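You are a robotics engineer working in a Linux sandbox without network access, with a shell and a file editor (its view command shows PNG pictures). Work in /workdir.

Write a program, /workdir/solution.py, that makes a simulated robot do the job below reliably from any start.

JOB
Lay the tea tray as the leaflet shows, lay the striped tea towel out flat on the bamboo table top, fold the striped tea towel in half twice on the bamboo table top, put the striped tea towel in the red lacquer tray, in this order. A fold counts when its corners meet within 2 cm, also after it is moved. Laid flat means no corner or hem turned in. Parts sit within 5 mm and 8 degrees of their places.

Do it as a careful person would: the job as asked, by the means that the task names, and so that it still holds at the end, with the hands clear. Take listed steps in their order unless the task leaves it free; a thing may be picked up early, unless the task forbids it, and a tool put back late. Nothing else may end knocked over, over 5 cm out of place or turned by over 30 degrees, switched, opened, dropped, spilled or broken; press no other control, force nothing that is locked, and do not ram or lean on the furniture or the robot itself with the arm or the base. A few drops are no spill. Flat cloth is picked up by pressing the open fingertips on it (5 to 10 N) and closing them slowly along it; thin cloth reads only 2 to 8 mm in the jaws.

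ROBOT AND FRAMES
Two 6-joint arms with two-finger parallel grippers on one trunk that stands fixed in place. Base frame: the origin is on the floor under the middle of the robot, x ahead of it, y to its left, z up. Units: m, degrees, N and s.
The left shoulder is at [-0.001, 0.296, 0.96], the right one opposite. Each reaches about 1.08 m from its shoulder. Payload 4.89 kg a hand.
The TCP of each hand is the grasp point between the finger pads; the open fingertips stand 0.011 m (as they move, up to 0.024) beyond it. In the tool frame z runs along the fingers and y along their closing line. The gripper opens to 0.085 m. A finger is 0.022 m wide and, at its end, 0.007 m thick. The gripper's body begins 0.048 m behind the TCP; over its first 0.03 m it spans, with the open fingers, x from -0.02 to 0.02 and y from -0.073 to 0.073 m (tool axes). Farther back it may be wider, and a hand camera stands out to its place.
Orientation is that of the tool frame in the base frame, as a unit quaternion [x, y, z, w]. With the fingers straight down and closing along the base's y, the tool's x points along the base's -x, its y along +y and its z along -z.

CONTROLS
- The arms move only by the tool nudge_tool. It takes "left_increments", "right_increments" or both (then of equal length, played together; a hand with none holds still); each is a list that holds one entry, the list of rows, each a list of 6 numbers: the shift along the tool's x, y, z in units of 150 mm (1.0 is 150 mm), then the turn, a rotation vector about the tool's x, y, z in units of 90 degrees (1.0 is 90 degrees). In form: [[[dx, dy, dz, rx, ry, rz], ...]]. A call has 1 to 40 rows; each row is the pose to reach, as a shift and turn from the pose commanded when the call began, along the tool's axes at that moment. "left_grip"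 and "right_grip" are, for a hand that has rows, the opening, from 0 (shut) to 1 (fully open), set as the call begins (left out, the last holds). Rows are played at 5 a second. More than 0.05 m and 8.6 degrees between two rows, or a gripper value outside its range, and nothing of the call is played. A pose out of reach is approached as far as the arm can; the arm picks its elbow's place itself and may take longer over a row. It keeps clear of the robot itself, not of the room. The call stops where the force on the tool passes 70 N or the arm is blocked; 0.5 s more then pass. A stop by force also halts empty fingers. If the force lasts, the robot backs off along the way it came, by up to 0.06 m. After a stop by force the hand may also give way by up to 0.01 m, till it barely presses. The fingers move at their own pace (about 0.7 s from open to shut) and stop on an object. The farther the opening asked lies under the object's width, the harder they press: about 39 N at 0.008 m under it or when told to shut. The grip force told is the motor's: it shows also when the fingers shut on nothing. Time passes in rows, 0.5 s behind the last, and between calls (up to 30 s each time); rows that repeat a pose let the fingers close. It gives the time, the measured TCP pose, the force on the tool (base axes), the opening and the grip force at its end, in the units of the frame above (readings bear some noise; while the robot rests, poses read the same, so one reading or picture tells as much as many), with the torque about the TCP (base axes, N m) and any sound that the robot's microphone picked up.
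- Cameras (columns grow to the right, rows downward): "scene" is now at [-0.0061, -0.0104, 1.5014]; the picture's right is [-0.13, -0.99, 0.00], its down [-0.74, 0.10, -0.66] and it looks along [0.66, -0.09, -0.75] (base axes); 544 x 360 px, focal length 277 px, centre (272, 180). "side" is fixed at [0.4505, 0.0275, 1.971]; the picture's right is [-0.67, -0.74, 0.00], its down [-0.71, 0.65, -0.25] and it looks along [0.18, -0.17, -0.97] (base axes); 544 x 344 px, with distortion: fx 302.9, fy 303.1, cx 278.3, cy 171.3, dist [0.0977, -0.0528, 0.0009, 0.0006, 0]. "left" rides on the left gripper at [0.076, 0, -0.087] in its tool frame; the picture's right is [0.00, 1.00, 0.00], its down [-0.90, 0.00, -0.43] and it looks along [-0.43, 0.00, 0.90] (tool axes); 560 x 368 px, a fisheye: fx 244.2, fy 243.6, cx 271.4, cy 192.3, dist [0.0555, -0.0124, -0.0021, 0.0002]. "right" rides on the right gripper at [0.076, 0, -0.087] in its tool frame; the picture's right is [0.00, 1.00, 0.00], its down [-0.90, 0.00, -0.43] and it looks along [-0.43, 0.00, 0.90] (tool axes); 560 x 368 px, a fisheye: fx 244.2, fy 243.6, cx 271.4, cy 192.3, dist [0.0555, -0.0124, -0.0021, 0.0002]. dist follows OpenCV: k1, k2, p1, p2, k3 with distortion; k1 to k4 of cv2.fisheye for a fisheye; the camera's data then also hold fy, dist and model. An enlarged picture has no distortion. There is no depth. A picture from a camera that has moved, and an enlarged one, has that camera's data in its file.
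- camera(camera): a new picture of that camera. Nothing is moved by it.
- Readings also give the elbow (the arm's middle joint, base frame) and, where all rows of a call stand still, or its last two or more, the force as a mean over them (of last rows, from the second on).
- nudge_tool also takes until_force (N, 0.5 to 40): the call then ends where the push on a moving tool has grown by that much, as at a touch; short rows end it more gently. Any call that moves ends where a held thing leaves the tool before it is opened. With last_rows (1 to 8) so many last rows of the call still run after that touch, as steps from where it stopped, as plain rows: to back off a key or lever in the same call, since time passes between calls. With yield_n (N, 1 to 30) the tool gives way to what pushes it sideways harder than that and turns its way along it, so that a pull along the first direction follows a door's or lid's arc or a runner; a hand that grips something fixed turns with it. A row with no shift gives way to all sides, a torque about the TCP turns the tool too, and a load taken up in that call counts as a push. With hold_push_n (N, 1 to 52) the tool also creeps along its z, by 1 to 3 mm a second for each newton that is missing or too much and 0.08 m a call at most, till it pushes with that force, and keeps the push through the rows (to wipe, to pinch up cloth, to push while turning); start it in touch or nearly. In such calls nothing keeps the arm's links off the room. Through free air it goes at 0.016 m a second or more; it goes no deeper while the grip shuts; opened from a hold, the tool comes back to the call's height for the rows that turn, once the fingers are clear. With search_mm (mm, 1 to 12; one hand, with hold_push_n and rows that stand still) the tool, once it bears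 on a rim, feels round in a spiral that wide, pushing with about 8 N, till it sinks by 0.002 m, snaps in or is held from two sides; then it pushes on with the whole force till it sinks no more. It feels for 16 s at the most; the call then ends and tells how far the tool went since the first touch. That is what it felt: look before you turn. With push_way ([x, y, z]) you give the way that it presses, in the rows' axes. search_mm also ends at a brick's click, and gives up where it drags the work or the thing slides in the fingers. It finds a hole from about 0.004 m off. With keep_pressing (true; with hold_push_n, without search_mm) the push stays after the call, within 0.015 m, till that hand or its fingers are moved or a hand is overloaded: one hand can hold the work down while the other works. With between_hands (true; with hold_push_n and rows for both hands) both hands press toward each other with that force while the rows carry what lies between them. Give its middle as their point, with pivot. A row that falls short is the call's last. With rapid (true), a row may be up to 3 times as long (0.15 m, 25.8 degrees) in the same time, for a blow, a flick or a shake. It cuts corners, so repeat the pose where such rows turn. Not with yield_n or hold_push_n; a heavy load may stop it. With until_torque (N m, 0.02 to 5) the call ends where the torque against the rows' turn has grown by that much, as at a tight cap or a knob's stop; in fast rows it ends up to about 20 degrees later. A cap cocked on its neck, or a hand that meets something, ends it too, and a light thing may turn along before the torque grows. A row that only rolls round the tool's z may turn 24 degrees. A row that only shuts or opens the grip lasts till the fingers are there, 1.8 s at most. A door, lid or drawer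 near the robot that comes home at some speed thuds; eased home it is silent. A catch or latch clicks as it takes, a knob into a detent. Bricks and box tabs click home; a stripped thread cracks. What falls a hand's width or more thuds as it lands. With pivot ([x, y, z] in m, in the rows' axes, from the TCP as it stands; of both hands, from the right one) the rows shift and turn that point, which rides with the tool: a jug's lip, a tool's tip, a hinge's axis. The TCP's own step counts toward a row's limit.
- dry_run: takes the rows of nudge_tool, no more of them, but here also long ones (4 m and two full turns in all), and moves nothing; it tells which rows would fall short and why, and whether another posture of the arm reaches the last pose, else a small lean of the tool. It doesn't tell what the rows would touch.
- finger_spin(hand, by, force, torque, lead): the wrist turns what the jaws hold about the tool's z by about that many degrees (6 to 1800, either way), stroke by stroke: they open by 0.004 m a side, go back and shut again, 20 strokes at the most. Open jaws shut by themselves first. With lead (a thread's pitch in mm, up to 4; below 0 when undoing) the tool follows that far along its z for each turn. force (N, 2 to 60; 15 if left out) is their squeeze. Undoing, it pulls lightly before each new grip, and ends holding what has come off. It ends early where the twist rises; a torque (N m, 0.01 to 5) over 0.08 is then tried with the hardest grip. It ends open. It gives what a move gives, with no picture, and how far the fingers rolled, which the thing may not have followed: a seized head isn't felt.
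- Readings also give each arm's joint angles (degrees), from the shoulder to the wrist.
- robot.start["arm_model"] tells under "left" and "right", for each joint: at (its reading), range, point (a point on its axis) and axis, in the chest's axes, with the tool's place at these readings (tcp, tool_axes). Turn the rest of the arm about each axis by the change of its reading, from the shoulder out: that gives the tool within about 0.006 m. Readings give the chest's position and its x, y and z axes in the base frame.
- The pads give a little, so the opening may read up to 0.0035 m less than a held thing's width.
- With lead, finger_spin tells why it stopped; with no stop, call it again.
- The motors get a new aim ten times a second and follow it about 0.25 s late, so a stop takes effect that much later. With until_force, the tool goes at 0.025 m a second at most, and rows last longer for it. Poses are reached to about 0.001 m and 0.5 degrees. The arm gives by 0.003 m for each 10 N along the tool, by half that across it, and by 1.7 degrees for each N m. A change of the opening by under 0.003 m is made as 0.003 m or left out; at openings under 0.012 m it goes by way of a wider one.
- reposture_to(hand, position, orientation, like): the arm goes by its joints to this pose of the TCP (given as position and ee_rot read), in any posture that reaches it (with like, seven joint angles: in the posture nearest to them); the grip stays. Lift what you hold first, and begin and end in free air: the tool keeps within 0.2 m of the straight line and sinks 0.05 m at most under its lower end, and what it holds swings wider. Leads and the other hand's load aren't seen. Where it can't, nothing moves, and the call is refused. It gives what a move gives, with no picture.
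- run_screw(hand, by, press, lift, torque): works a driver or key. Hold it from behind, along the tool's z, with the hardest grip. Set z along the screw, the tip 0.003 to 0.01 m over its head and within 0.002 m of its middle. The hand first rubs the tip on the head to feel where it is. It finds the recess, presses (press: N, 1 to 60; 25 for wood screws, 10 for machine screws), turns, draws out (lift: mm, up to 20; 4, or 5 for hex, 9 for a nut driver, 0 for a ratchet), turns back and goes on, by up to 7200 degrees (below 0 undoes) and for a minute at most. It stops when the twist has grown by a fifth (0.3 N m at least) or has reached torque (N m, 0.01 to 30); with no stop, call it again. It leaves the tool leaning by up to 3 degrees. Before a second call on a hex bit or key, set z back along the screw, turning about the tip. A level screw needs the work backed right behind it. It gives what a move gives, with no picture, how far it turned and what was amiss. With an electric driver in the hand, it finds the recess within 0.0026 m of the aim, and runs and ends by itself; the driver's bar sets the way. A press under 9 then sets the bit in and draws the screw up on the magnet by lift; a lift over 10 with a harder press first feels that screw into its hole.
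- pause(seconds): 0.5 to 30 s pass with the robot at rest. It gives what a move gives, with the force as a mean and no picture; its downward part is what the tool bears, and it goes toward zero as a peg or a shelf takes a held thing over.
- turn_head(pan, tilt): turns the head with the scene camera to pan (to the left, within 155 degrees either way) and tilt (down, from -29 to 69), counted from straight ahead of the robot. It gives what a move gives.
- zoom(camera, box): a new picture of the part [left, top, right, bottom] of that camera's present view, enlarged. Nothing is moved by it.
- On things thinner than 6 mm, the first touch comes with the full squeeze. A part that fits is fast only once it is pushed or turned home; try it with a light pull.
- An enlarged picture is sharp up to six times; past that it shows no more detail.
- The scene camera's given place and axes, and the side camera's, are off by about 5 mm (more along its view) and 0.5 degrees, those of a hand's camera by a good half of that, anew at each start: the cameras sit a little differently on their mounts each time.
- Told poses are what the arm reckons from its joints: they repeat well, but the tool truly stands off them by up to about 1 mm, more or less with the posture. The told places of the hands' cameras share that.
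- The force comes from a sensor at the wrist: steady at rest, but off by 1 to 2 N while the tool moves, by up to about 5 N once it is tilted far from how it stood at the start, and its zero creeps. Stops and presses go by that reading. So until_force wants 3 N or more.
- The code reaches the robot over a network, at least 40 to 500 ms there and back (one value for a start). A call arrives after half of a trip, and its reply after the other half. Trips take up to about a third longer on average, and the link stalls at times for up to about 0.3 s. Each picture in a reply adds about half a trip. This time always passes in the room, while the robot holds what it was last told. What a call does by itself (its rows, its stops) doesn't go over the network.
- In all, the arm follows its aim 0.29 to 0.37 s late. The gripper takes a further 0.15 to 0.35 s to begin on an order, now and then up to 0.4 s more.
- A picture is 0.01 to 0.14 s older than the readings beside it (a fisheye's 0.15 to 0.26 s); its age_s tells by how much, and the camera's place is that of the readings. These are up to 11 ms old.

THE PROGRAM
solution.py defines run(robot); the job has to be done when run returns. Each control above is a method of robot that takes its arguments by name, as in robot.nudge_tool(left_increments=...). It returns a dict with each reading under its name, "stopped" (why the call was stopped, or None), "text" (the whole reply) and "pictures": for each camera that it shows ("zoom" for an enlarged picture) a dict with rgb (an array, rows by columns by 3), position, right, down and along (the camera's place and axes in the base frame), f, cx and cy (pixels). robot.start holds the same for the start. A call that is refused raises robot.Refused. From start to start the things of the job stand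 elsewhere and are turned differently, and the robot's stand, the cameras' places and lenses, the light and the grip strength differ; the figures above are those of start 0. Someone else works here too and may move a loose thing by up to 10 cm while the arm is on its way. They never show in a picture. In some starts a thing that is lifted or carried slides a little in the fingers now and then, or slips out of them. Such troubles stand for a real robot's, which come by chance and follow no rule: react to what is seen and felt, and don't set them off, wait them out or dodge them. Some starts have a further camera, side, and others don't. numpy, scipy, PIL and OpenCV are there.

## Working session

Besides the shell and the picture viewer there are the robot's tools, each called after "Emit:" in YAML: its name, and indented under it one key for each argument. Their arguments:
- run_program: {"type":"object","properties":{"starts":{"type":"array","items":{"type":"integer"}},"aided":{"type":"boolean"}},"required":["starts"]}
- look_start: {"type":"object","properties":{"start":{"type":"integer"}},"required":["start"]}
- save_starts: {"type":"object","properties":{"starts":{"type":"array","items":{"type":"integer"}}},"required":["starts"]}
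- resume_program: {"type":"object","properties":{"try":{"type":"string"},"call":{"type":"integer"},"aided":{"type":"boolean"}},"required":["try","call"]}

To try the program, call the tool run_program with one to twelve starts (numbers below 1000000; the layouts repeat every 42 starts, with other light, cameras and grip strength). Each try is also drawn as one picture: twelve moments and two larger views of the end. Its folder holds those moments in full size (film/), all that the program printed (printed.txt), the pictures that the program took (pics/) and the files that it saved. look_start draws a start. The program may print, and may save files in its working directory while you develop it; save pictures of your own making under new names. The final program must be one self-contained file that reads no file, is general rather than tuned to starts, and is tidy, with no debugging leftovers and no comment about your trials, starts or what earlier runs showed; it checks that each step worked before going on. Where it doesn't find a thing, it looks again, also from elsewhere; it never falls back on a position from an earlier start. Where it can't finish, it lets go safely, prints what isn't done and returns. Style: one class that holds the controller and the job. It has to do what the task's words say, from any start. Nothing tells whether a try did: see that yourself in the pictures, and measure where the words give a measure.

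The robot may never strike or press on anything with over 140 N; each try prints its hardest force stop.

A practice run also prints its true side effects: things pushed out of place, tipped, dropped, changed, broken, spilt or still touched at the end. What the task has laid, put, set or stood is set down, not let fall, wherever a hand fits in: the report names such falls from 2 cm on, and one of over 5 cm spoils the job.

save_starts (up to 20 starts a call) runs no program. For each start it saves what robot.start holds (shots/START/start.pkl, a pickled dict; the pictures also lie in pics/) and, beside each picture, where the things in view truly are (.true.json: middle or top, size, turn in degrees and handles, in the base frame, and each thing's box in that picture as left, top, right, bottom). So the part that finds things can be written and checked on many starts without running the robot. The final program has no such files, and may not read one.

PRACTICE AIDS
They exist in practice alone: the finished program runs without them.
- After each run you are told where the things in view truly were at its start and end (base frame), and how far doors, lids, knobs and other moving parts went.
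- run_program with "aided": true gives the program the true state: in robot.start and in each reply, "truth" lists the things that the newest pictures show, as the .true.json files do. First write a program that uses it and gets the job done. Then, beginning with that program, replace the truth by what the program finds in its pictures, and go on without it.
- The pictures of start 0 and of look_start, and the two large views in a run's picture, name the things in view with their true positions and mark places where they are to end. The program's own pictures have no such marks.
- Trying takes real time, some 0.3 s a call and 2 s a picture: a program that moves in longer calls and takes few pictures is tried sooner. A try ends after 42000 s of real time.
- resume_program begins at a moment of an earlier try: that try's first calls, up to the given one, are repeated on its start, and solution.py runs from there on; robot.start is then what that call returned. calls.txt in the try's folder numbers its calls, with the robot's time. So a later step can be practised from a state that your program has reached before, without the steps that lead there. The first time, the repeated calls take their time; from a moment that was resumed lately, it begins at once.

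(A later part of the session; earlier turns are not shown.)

Emit:
run_program:
  starts: [0,1,3,4,5,6,7,8,9,13,17,21]
  aided: true

```text
start 0: the program ran to its end; ended at 669 s after 255 calls; force stops 0; side effects: none; picture: runs/025_start0/film.png
truly, at the start (base frame, m): clay teapot middle [0.616, -0.486, 0.767], turned -85.0 degrees; teapot lid middle [0.533, -0.4, 0.754], turned -167.0 degrees; small tea cup middle [0.576, -0.161, 0.756], turned -163.0 degrees; small tea cup middle [0.538, -0.291, 0.756], turned 76.0 degrees; small tea cup middle [0.773, -0.27, 0.756], turned 49.0 degrees; striped tea towel middle [0.71, -0.042, 0.76], its own corners [[0.745, 0.074, 0.741], [0.672, -0.015, 0.742], [0.694, -0.168, 0.741], [0.753, 0.017, 0.758]], 23% lying open; bamboo table top top [0.834, -0.12, 0.74], turned -90.0 degrees; towel tray top [0.635, 0.181, 0.744], turned -89.0 degrees; red lacquer tray middle [0.635, 0.181, 0.749], turned -89.0 degrees
truly, at the end (base frame, m): clay teapot middle [0.785, -0.494, 0.785], turned -90.0 degrees; teapot lid middle [0.786, -0.494, 0.82], turned -162.0 degrees; small tea cup middle [0.75, -0.359, 0.774], turned -163.0 degrees; small tea cup middle [0.75, -0.421, 0.774], turned 76.0 degrees; small tea cup middle [0.811, -0.388, 0.774], turned 50.0 degrees; striped tea towel middle [0.634, 0.172, 0.75], its own corners [[0.706, 0.09, 0.745], [0.695, 0.1, 0.759], [0.694, 0.081, 0.763], [0.693, 0.078, 0.762]], 27% lying open; bamboo table top top [0.834, -0.12, 0.74], turned -90.0 degrees; towel tray top [0.635, 0.183, 0.744], turned -88.0 degrees; red lacquer tray middle [0.635, 0.183, 0.749], turned -88.0 degrees; tea tray middle [0.784, -0.435, 0.751], turned -90.0 degrees

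start 1: the program ran to its end; ended at 937 s after 403 calls; force stops 1, the hardest at 75 N; side effects: none; picture: runs/025_start1/film.png
truly, at the start (base frame, m): clay teapot middle [0.612, -0.509, 0.767], turned -91.0 degrees; teapot lid middle [0.52, -0.518, 0.754], turned 174.0 degrees; small tea cup middle [0.673, -0.272, 0.756], turned -68.0 degrees; small tea cup middle [0.524, -0.298, 0.756], turned -47.0 degrees; small tea cup middle [0.536, -0.39, 0.756], turned 178.0 degrees; striped tea towel middle [0.709, -0.121, 0.761], its own corners [[0.694, -0.012, 0.741], [0.674, -0.132, 0.741], [0.745, -0.236, 0.741], [0.816, -0.028, 0.752]], 24% lying open; bamboo table top top [0.784, -0.12, 0.74], turned -90.0 degrees; towel tray top [0.742, 0.211, 0.744], turned -95.0 degrees; tea tray middle [0.734, -0.435, 0.751], turned -90.0 degrees; red lacquer tray middle [0.742, 0.211, 0.749], turned -95.0 degrees
truly, at the end (base frame, m): clay teapot middle [0.734, -0.494, 0.785], turned -91.0 degrees; teapot lid middle [0.735, -0.494, 0.82], turned 175.0 degrees; small tea cup middle [0.76, -0.387, 0.774], turned -68.0 degrees; small tea cup middle [0.701, -0.355, 0.774], turned -46.0 degrees; small tea cup middle [0.701, -0.418, 0.774], turned 178.0 degrees; striped tea towel middle [0.663, -0.117, 0.743], its own corners [[0.495, -0.264, 0.742], [0.777, -0.25, 0.747], [0.758, 0.026, 0.741], [0.496, 0.029, 0.741]], 84% lying open; bamboo table top top [0.784, -0.12, 0.74], turned -90.0 degrees; towel tray top [0.742, 0.211, 0.744], turned -95.0 degrees; red lacquer tray middle [0.742, 0.211, 0.749], turned -95.0 degrees

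start 3: the program ran to its end; ended at 942 s after 383 calls; force stops 0; side effects: none; picture: runs/025_start3/film.png
truly, at the start (base frame, m): clay teapot middle [0.504, -0.56, 0.767], turned -89.0 degrees; teapot lid middle [0.438, -0.346, 0.754], turned 131.0 degrees; small tea cup middle [0.512, -0.445, 0.756], turned 67.0 degrees; small tea cup middle [0.432, -0.44, 0.756], turned -9.0 degrees; small tea cup middle [0.501, -0.226, 0.756], turned 33.0 degrees; striped tea towel middle [0.705, -0.121, 0.763], its own corners [[0.72, -0.003, 0.741], [0.67, -0.123, 0.741], [0.677, -0.247, 0.741], [0.837, -0.104, 0.741]], 26% lying open; towel tray top [0.545, 0.129, 0.744], turned -88.0 degrees; red lacquer tray middle [0.545, 0.129, 0.749], turned -88.0 degrees
truly, at the end (base frame, m): clay teapot middle [0.685, -0.545, 0.785], turned -90.0 degrees; teapot lid middle [0.684, -0.545, 0.82], turned 131.0 degrees; small tea cup middle [0.709, -0.437, 0.774], turned 67.0 degrees; small tea cup middle [0.65, -0.467, 0.774], turned -9.0 degrees; small tea cup middle [0.653, -0.406, 0.774], turned 33.0 degrees; striped tea towel middle [0.57, -0.177, 0.742], its own corners [[0.753, -0.304, 0.757], [0.416, -0.338, 0.741], [0.382, -0.046, 0.741], [0.732, -0.026, 0.745]], 95% lying open; bamboo table top top [0.734, -0.17, 0.74], turned -90.0 degrees; towel tray top [0.545, 0.129, 0.744], turned -88.0 degrees; red lacquer tray middle [0.545, 0.129, 0.749], turned -88.0 degrees

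start 4: the program ran to its end; ended at 898 s after 373 calls; force stops 1, the hardest at 73 N; side effects: none; picture: runs/025_start4/film.png
truly, at the start (base frame, m): clay teapot middle [0.586, -0.478, 0.767], turned -97.0 degrees; teapot lid middle [0.485, -0.519, 0.754], turned 23.0 degrees; small tea cup middle [0.546, -0.186, 0.756], turned 105.0 degrees; small tea cup middle [0.608, -0.259, 0.756], turned -179.0 degrees; small tea cup middle [0.708, -0.261, 0.756], turned -96.0 degrees; striped tea towel middle [0.73, -0.127, 0.762], its own corners [[0.754, -0.006, 0.741], [0.693, -0.126, 0.741], [0.723, -0.236, 0.741], [0.776, -0.078, 0.764]], 21% lying open; bamboo table top top [0.784, -0.12, 0.74], turned -90.0 degrees; towel tray top [0.718, 0.2, 0.744], turned -95.0 degrees; red lacquer tray middle [0.718, 0.2, 0.749], turned -95.0 degrees; tea tray middle [0.734, -0.435, 0.751], turned -90.0 degrees
truly, at the end (base frame, m): clay teapot middle [0.734, -0.494, 0.785], turned -90.0 degrees; teapot lid middle [0.735, -0.494, 0.82], turned 23.0 degrees; small tea cup middle [0.701, -0.357, 0.774], turned 105.0 degrees; small tea cup middle [0.699, -0.418, 0.774], turned -179.0 degrees; small tea cup middle [0.76, -0.388, 0.774], turned -95.0 degrees; striped tea towel middle [0.664, -0.093, 0.743], its own corners [[0.532, 0.089, 0.742], [0.773, -0.026, 0.752], [0.812, -0.263, 0.742], [0.487, -0.182, 0.753]], 88% lying open; bamboo table top top [0.784, -0.12, 0.74], turned -90.0 degrees; towel tray top [0.718, 0.2, 0.744], turned -95.0 degrees; red lacquer tray middle [0.718, 0.2, 0.749], turned -95.0 degrees

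start 5: the program ran to its end; ended at 500 s after 226 calls; force stops 0; side effects: none; picture: runs/025_start5/film.png
truly, at the start (base frame, m): clay teapot middle [0.679, -0.547, 0.767], turned 61.0 degrees; teapot lid middle [0.572, -0.613, 0.754], turned 145.0 degrees; small tea cup middle [0.552, -0.524, 0.756], turned 69.0 degrees; small tea cup middle [0.609, -0.358, 0.756], turned 66.0 degrees; small tea cup middle [0.712, -0.301, 0.756], turned 77.0 degrees; striped tea towel middle [0.787, -0.189, 0.76], its own corners [[0.755, -0.068, 0.741], [0.753, -0.191, 0.741], [0.815, -0.295, 0.741], [0.907, -0.181, 0.741]], 24% lying open; bamboo table top top [0.884, -0.22, 0.74], turned -90.0 degrees; towel tray top [0.781, 0.077, 0.744], turned -109.0 degrees; red lacquer tray middle [0.781, 0.077, 0.749], turned -109.0 degrees
truly, at the end (base frame, m): clay teapot middle [0.834, -0.594, 0.785], turned -90.0 degrees; teapot lid middle [0.834, -0.593, 0.82], turned 145.0 degrees; small tea cup middle [0.8, -0.52, 0.774], turned 69.0 degrees; small tea cup middle [0.8, -0.457, 0.774], turned 66.0 degrees; small tea cup middle [0.861, -0.488, 0.774], turned 77.0 degrees; striped tea towel middle [0.721, -0.211, 0.759], its own corners [[0.864, -0.214, 0.748], [0.731, -0.278, 0.757], [0.611, -0.264, 0.749], [0.663, -0.309, 0.754]], 23% lying open; bamboo table top top [0.884, -0.22, 0.74], turned -90.0 degrees; towel tray top [0.781, 0.077, 0.744], turned -109.0 degrees; leaflet middle [1.043, -0.332, 0.873], turned -84.0 degrees; tea tray middle [0.834, -0.535, 0.751], turned -90.0 degrees; red lacquer tray middle [0.781, 0.077, 0.749], turned -109.0 degrees

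start 6: the program ran to its end; ended at 53 s after 24 calls; force stops 0; side effects: none; picture: runs/025_start6/film.png
truly, at the start (base frame, m): clay teapot middle [0.687, -0.609, 0.767], turned 62.0 degrees; teapot lid middle [0.559, -0.62, 0.754], turned -34.0 degrees; small tea cup middle [0.581, -0.49, 0.756], turned -111.0 degrees; small tea cup middle [0.666, -0.449, 0.756], turned 121.0 degrees; small tea cup middle [0.772, -0.358, 0.756], turned 86.0 degrees; striped tea towel middle [0.81, -0.229, 0.762], its own corners [[0.774, -0.117, 0.741], [0.774, -0.245, 0.741], [0.854, -0.331, 0.741], [0.926, -0.161, 0.751]], 25% lying open; bamboo table top top [0.884, -0.22, 0.74], turned -90.0 degrees; towel tray top [0.725, 0.075, 0.744], turned -86.0 degrees; red lacquer tray middle [0.725, 0.075, 0.749], turned -86.0 degrees
truly, at the end (base frame, m): clay teapot middle [0.686, -0.609, 0.767], turned 61.0 degrees; teapot lid middle [0.559, -0.62, 0.754], turned -34.0 degrees; small tea cup middle [0.581, -0.49, 0.756], turned -111.0 degrees; small tea cup middle [0.666, -0.449, 0.756], turned 121.0 degrees; small tea cup middle [0.772, -0.358, 0.756], turned 86.0 degrees; striped tea towel middle [0.81, -0.229, 0.762], its own corners [[0.774, -0.117, 0.741], [0.774, -0.245, 0.741], [0.854, -0.331, 0.741], [0.926, -0.161, 0.751]], 25% lying open; bamboo table top top [0.884, -0.22, 0.74], turned -90.0 degrees; towel tray top [0.725, 0.075, 0.744], turned -86.0 degrees; red lacquer tray middle [0.725, 0.075, 0.749], turned -86.0 degrees; tea tray middle [0.834, -0.535, 0.751], turned -90.0 degrees

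start 7: the program ran to its end; ended at 970 s after 416 calls; force stops 0; side effects: none; picture: runs/025_start7/film.png
truly, at the start (base frame, m): clay teapot middle [0.611, -0.482, 0.767], turned -93.0 degrees; teapot lid middle [0.523, -0.516, 0.754], turned 176.0 degrees; small tea cup middle [0.523, -0.408, 0.756], turned 121.0 degrees; small tea cup middle [0.594, -0.199, 0.756], turned -47.0 degrees; small tea cup middle [0.571, -0.313, 0.756], turned -130.0 degrees; striped tea towel middle [0.741, -0.169, 0.759], its own corners [[0.749, -0.056, 0.741], [0.702, -0.162, 0.741], [0.732, -0.285, 0.741], [0.846, -0.081, 0.741]], 27% lying open; bamboo table top top [0.784, -0.12, 0.74], turned -90.0 degrees; towel tray top [0.665, 0.193, 0.744], turned -81.0 degrees; red lacquer tray middle [0.665, 0.193, 0.749], turned -81.0 degrees; tea tray middle [0.734, -0.435, 0.751], turned -90.0 degrees
truly, at the end (base frame, m): clay teapot middle [0.734, -0.495, 0.785], turned -90.0 degrees; teapot lid middle [0.735, -0.495, 0.82], turned 175.0 degrees; small tea cup middle [0.701, -0.419, 0.774], turned 145.0 degrees; small tea cup middle [0.702, -0.357, 0.774], turned -47.0 degrees; small tea cup middle [0.761, -0.388, 0.774], turned -130.0 degrees; striped tea towel middle [0.719, -0.091, 0.747], its own corners [[0.743, 0.081, 0.745], [0.617, -0.118, 0.744], [0.794, -0.279, 0.741], [0.558, -0.037, 0.748]], 51% lying open; bamboo table top top [0.784, -0.12, 0.74], turned -90.0 degrees; towel tray top [0.665, 0.193, 0.744], turned -81.0 degrees; red lacquer tray middle [0.665, 0.193, 0.749], turned -81.0 degrees

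start 8: the program ran to its end; ended at 530 s after 243 calls; force stops 0; side effects: none; picture: runs/025_start8/film.png
truly, at the start (base frame, m): clay teapot middle [0.593, -0.569, 0.767], turned -103.0 degrees; teapot lid middle [0.478, -0.639, 0.754], turned 170.0 degrees; small tea cup middle [0.502, -0.568, 0.756], turned -91.0 degrees; small tea cup middle [0.572, -0.383, 0.756], turned -13.0 degrees; small tea cup middle [0.5, -0.295, 0.756], turned -27.0 degrees; striped tea towel middle [0.749, -0.217, 0.761], its own corners [[0.777, -0.1, 0.741], [0.714, -0.203, 0.741], [0.746, -0.324, 0.741], [0.808, -0.193, 0.769]], 22% lying open; bamboo table top top [0.784, -0.22, 0.74], turned -90.0 degrees; towel tray top [0.585, 0.105, 0.744], turned -95.0 degrees; red lacquer tray middle [0.585, 0.105, 0.749], turned -95.0 degrees
truly, at the end (base frame, m): clay teapot middle [0.735, -0.596, 0.785], turned -90.0 degrees; teapot lid middle [0.736, -0.596, 0.82], turned 169.0 degrees; small tea cup middle [0.76, -0.489, 0.774], turned -91.0 degrees; small tea cup middle [0.7, -0.519, 0.774], turned -7.0 degrees; small tea cup middle [0.702, -0.457, 0.774], turned -27.0 degrees; striped tea towel middle [0.564, 0.097, 0.752], its own corners [[0.614, -0.001, 0.767], [0.603, 0.02, 0.755], [0.577, -0.011, 0.766], [0.578, -0.016, 0.764]], 26% lying open; bamboo table top top [0.784, -0.22, 0.74], turned -90.0 degrees; towel tray top [0.586, 0.108, 0.744], turned -95.0 degrees; red lacquer tray middle [0.586, 0.108, 0.749], turned -95.0 degrees; tea tray middle [0.734, -0.535, 0.751], turned -90.0 degrees

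start 9: the program ran to its end; ended at 936 s after 394 calls; force stops 1, the hardest at 72 N; side effects: none; picture: runs/025_start9/film.png
truly, at the start (base frame, m): clay teapot middle [0.602, -0.446, 0.767], turned -84.0 degrees; teapot lid middle [0.516, -0.447, 0.754], turned -68.0 degrees; small tea cup middle [0.49, -0.362, 0.756], turned -81.0 degrees; small tea cup middle [0.643, -0.216, 0.756], turned 89.0 degrees; small tea cup middle [0.526, -0.222, 0.756], turned -35.0 degrees; striped tea towel middle [0.667, -0.064, 0.761], its own corners [[0.662, 0.049, 0.741], [0.632, -0.071, 0.741], [0.688, -0.179, 0.741], [0.764, 0.015, 0.774]], 23% lying open; bamboo table top top [0.784, -0.12, 0.74], turned -90.0 degrees; towel tray top [0.696, 0.198, 0.744], turned -98.0 degrees; red lacquer tray middle [0.696, 0.198, 0.749], turned -98.0 degrees; tea tray middle [0.734, -0.435, 0.751], turned -90.0 degrees
truly, at the end (base frame, m): clay teapot middle [0.735, -0.495, 0.785], turned -91.0 degrees; teapot lid middle [0.735, -0.497, 0.82], turned -67.0 degrees; small tea cup middle [0.7, -0.418, 0.774], turned -81.0 degrees; small tea cup middle [0.76, -0.39, 0.774], turned 88.0 degrees; small tea cup middle [0.702, -0.357, 0.774], turned -35.0 degrees; striped tea towel middle [0.628, -0.133, 0.742], its own corners [[0.795, 0.004, 0.757], [0.458, 0.012, 0.741], [0.449, -0.279, 0.741], [0.786, -0.254, 0.741]], 94% lying open; bamboo table top top [0.784, -0.12, 0.74], turned -90.0 degrees; towel tray top [0.696, 0.198, 0.744], turned -98.0 degrees; red lacquer tray middle [0.696, 0.198, 0.749], turned -98.0 degrees

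start 13: the program ran to its end; ended at 982 s after 439 calls; force stops 0; side effects: none; picture: runs/025_start13/film.png
truly, at the start (base frame, m): clay teapot middle [0.546, -0.538, 0.767], turned -94.0 degrees; teapot lid middle [0.448, -0.578, 0.754], turned 37.0 degrees; small tea cup middle [0.445, -0.483, 0.756], turned 44.0 degrees; small tea cup middle [0.558, -0.32, 0.756], turned -103.0 degrees; small tea cup middle [0.47, -0.365, 0.756], turned -71.0 degrees; striped tea towel middle [0.715, -0.18, 0.762], its own corners [[0.69, -0.063, 0.741], [0.679, -0.193, 0.741], [0.737, -0.295, 0.741], [0.78, -0.136, 0.782]], 22% lying open; bamboo table top top [0.734, -0.17, 0.74], turned -90.0 degrees; towel tray top [0.619, 0.125, 0.744], turned -114.0 degrees; red lacquer tray middle [0.619, 0.125, 0.749], turned -114.0 degrees; tea tray middle [0.684, -0.485, 0.751], turned -90.0 degrees
truly, at the end (base frame, m): clay teapot middle [0.708, -0.543, 0.785], turned -89.0 degrees; teapot lid middle [0.707, -0.543, 0.82], turned 37.0 degrees; small tea cup middle [0.666, -0.47, 0.774], turned 43.0 degrees; small tea cup middle [0.723, -0.434, 0.774], turned -103.0 degrees; small tea cup middle [0.662, -0.406, 0.774], turned -71.0 degrees; striped tea towel middle [0.529, -0.235, 0.764], its own corners [[0.483, -0.164, 0.741], [0.549, -0.165, 0.758], [0.573, -0.185, 0.746], [0.496, -0.185, 0.756]], 12% lying open; bamboo table top top [0.734, -0.17, 0.74], turned -90.0 degrees; towel tray top [0.62, 0.125, 0.744], turned -114.0 degrees; red lacquer tray middle [0.62, 0.125, 0.749], turned -114.0 degrees

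start 17: the program ran to its end; ended at 980 s after 363 calls; force stops 0; side effects: none; picture: runs/025_start17/film.png
truly, at the start (base frame, m): clay teapot middle [0.679, -0.556, 0.767], turned -101.0 degrees; teapot lid middle [0.583, -0.567, 0.754], turned 85.0 degrees; small tea cup middle [0.581, -0.428, 0.756], turned 78.0 degrees; small tea cup middle [0.705, -0.418, 0.756], turned 106.0 degrees; small tea cup middle [0.616, -0.323, 0.756], turned -90.0 degrees; striped tea towel middle [0.746, -0.121, 0.76], its own corners [[0.762, -0.004, 0.741], [0.703, -0.107, 0.742], [0.754, -0.238, 0.741], [0.842, -0.033, 0.76]], 23% lying open; bamboo table top top [0.884, -0.17, 0.74], turned -90.0 degrees; towel tray top [0.793, 0.146, 0.744], turned -102.0 degrees; red lacquer tray middle [0.793, 0.146, 0.749], turned -102.0 degrees; tea tray middle [0.834, -0.485, 0.751], turned -90.0 degrees
truly, at the end (base frame, m): clay teapot middle [0.835, -0.546, 0.785], turned -90.0 degrees; teapot lid middle [0.836, -0.546, 0.82], turned 85.0 degrees; small tea cup middle [0.8, -0.469, 0.774], turned 79.0 degrees; small tea cup middle [0.86, -0.439, 0.774], turned 106.0 degrees; small tea cup middle [0.801, -0.408, 0.774], turned -90.0 degrees; striped tea towel middle [0.734, -0.184, 0.742], its own corners [[0.563, -0.338, 0.742], [0.905, -0.307, 0.754], [0.905, -0.03, 0.741], [0.552, -0.043, 0.741]], 100% lying open; bamboo table top top [0.884, -0.17, 0.74], turned -90.0 degrees; towel tray top [0.793, 0.146, 0.744], turned -102.0 degrees; red lacquer tray middle [0.793, 0.146, 0.749], turned -102.0 degrees

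start 21: the program ran to its end; ended at 891 s after 371 calls; force stops 0; side effects: none; picture: runs/025_start21/film.png
truly, at the start (base frame, m): clay teapot middle [0.506, -0.584, 0.767], turned -85.0 degrees; teapot lid middle [0.388, -0.628, 0.754], turned -165.0 degrees; small tea cup middle [0.395, -0.541, 0.756], turned -163.0 degrees; small tea cup middle [0.419, -0.425, 0.756], turned 107.0 degrees; small tea cup middle [0.521, -0.302, 0.756], turned -112.0 degrees; striped tea towel middle [0.554, -0.164, 0.76], its own corners [[0.585, -0.063, 0.741], [0.518, -0.161, 0.741], [0.548, -0.278, 0.741], [0.66, -0.086, 0.741]], 23% lying open; bamboo table top top [0.684, -0.22, 0.74], turned -90.0 degrees; towel tray top [0.555, 0.069, 0.744], turned -98.0 degrees; red lacquer tray middle [0.555, 0.069, 0.749], turned -98.0 degrees; tea tray middle [0.634, -0.535, 0.751], turned -90.0 degrees; leaflet middle [0.843, -0.333, 0.873], turned -84.0 degrees
truly, at the end (base frame, m): clay teapot middle [0.635, -0.594, 0.785], turned -90.0 degrees; teapot lid middle [0.634, -0.594, 0.82], turned -151.0 degrees; small tea cup middle [0.661, -0.489, 0.774], turned -165.0 degrees; small tea cup middle [0.601, -0.518, 0.774], turned 108.0 degrees; small tea cup middle [0.601, -0.457, 0.774], turned -98.0 degrees; striped tea towel middle [0.528, -0.241, 0.742], its own corners [[0.368, -0.204, 0.744], [0.705, -0.144, 0.744], [0.7, -0.374, 0.741], [0.351, -0.371, 0.745]], 77% lying open; bamboo table top top [0.684, -0.22, 0.74], turned -90.0 degrees; towel tray top [0.555, 0.069, 0.744], turned -98.0 degrees; red lacquer tray middle [0.555, 0.069, 0.749], turned -98.0 degrees; leaflet middle [0.843, -0.333, 0.873], turned -84.0 degrees
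```

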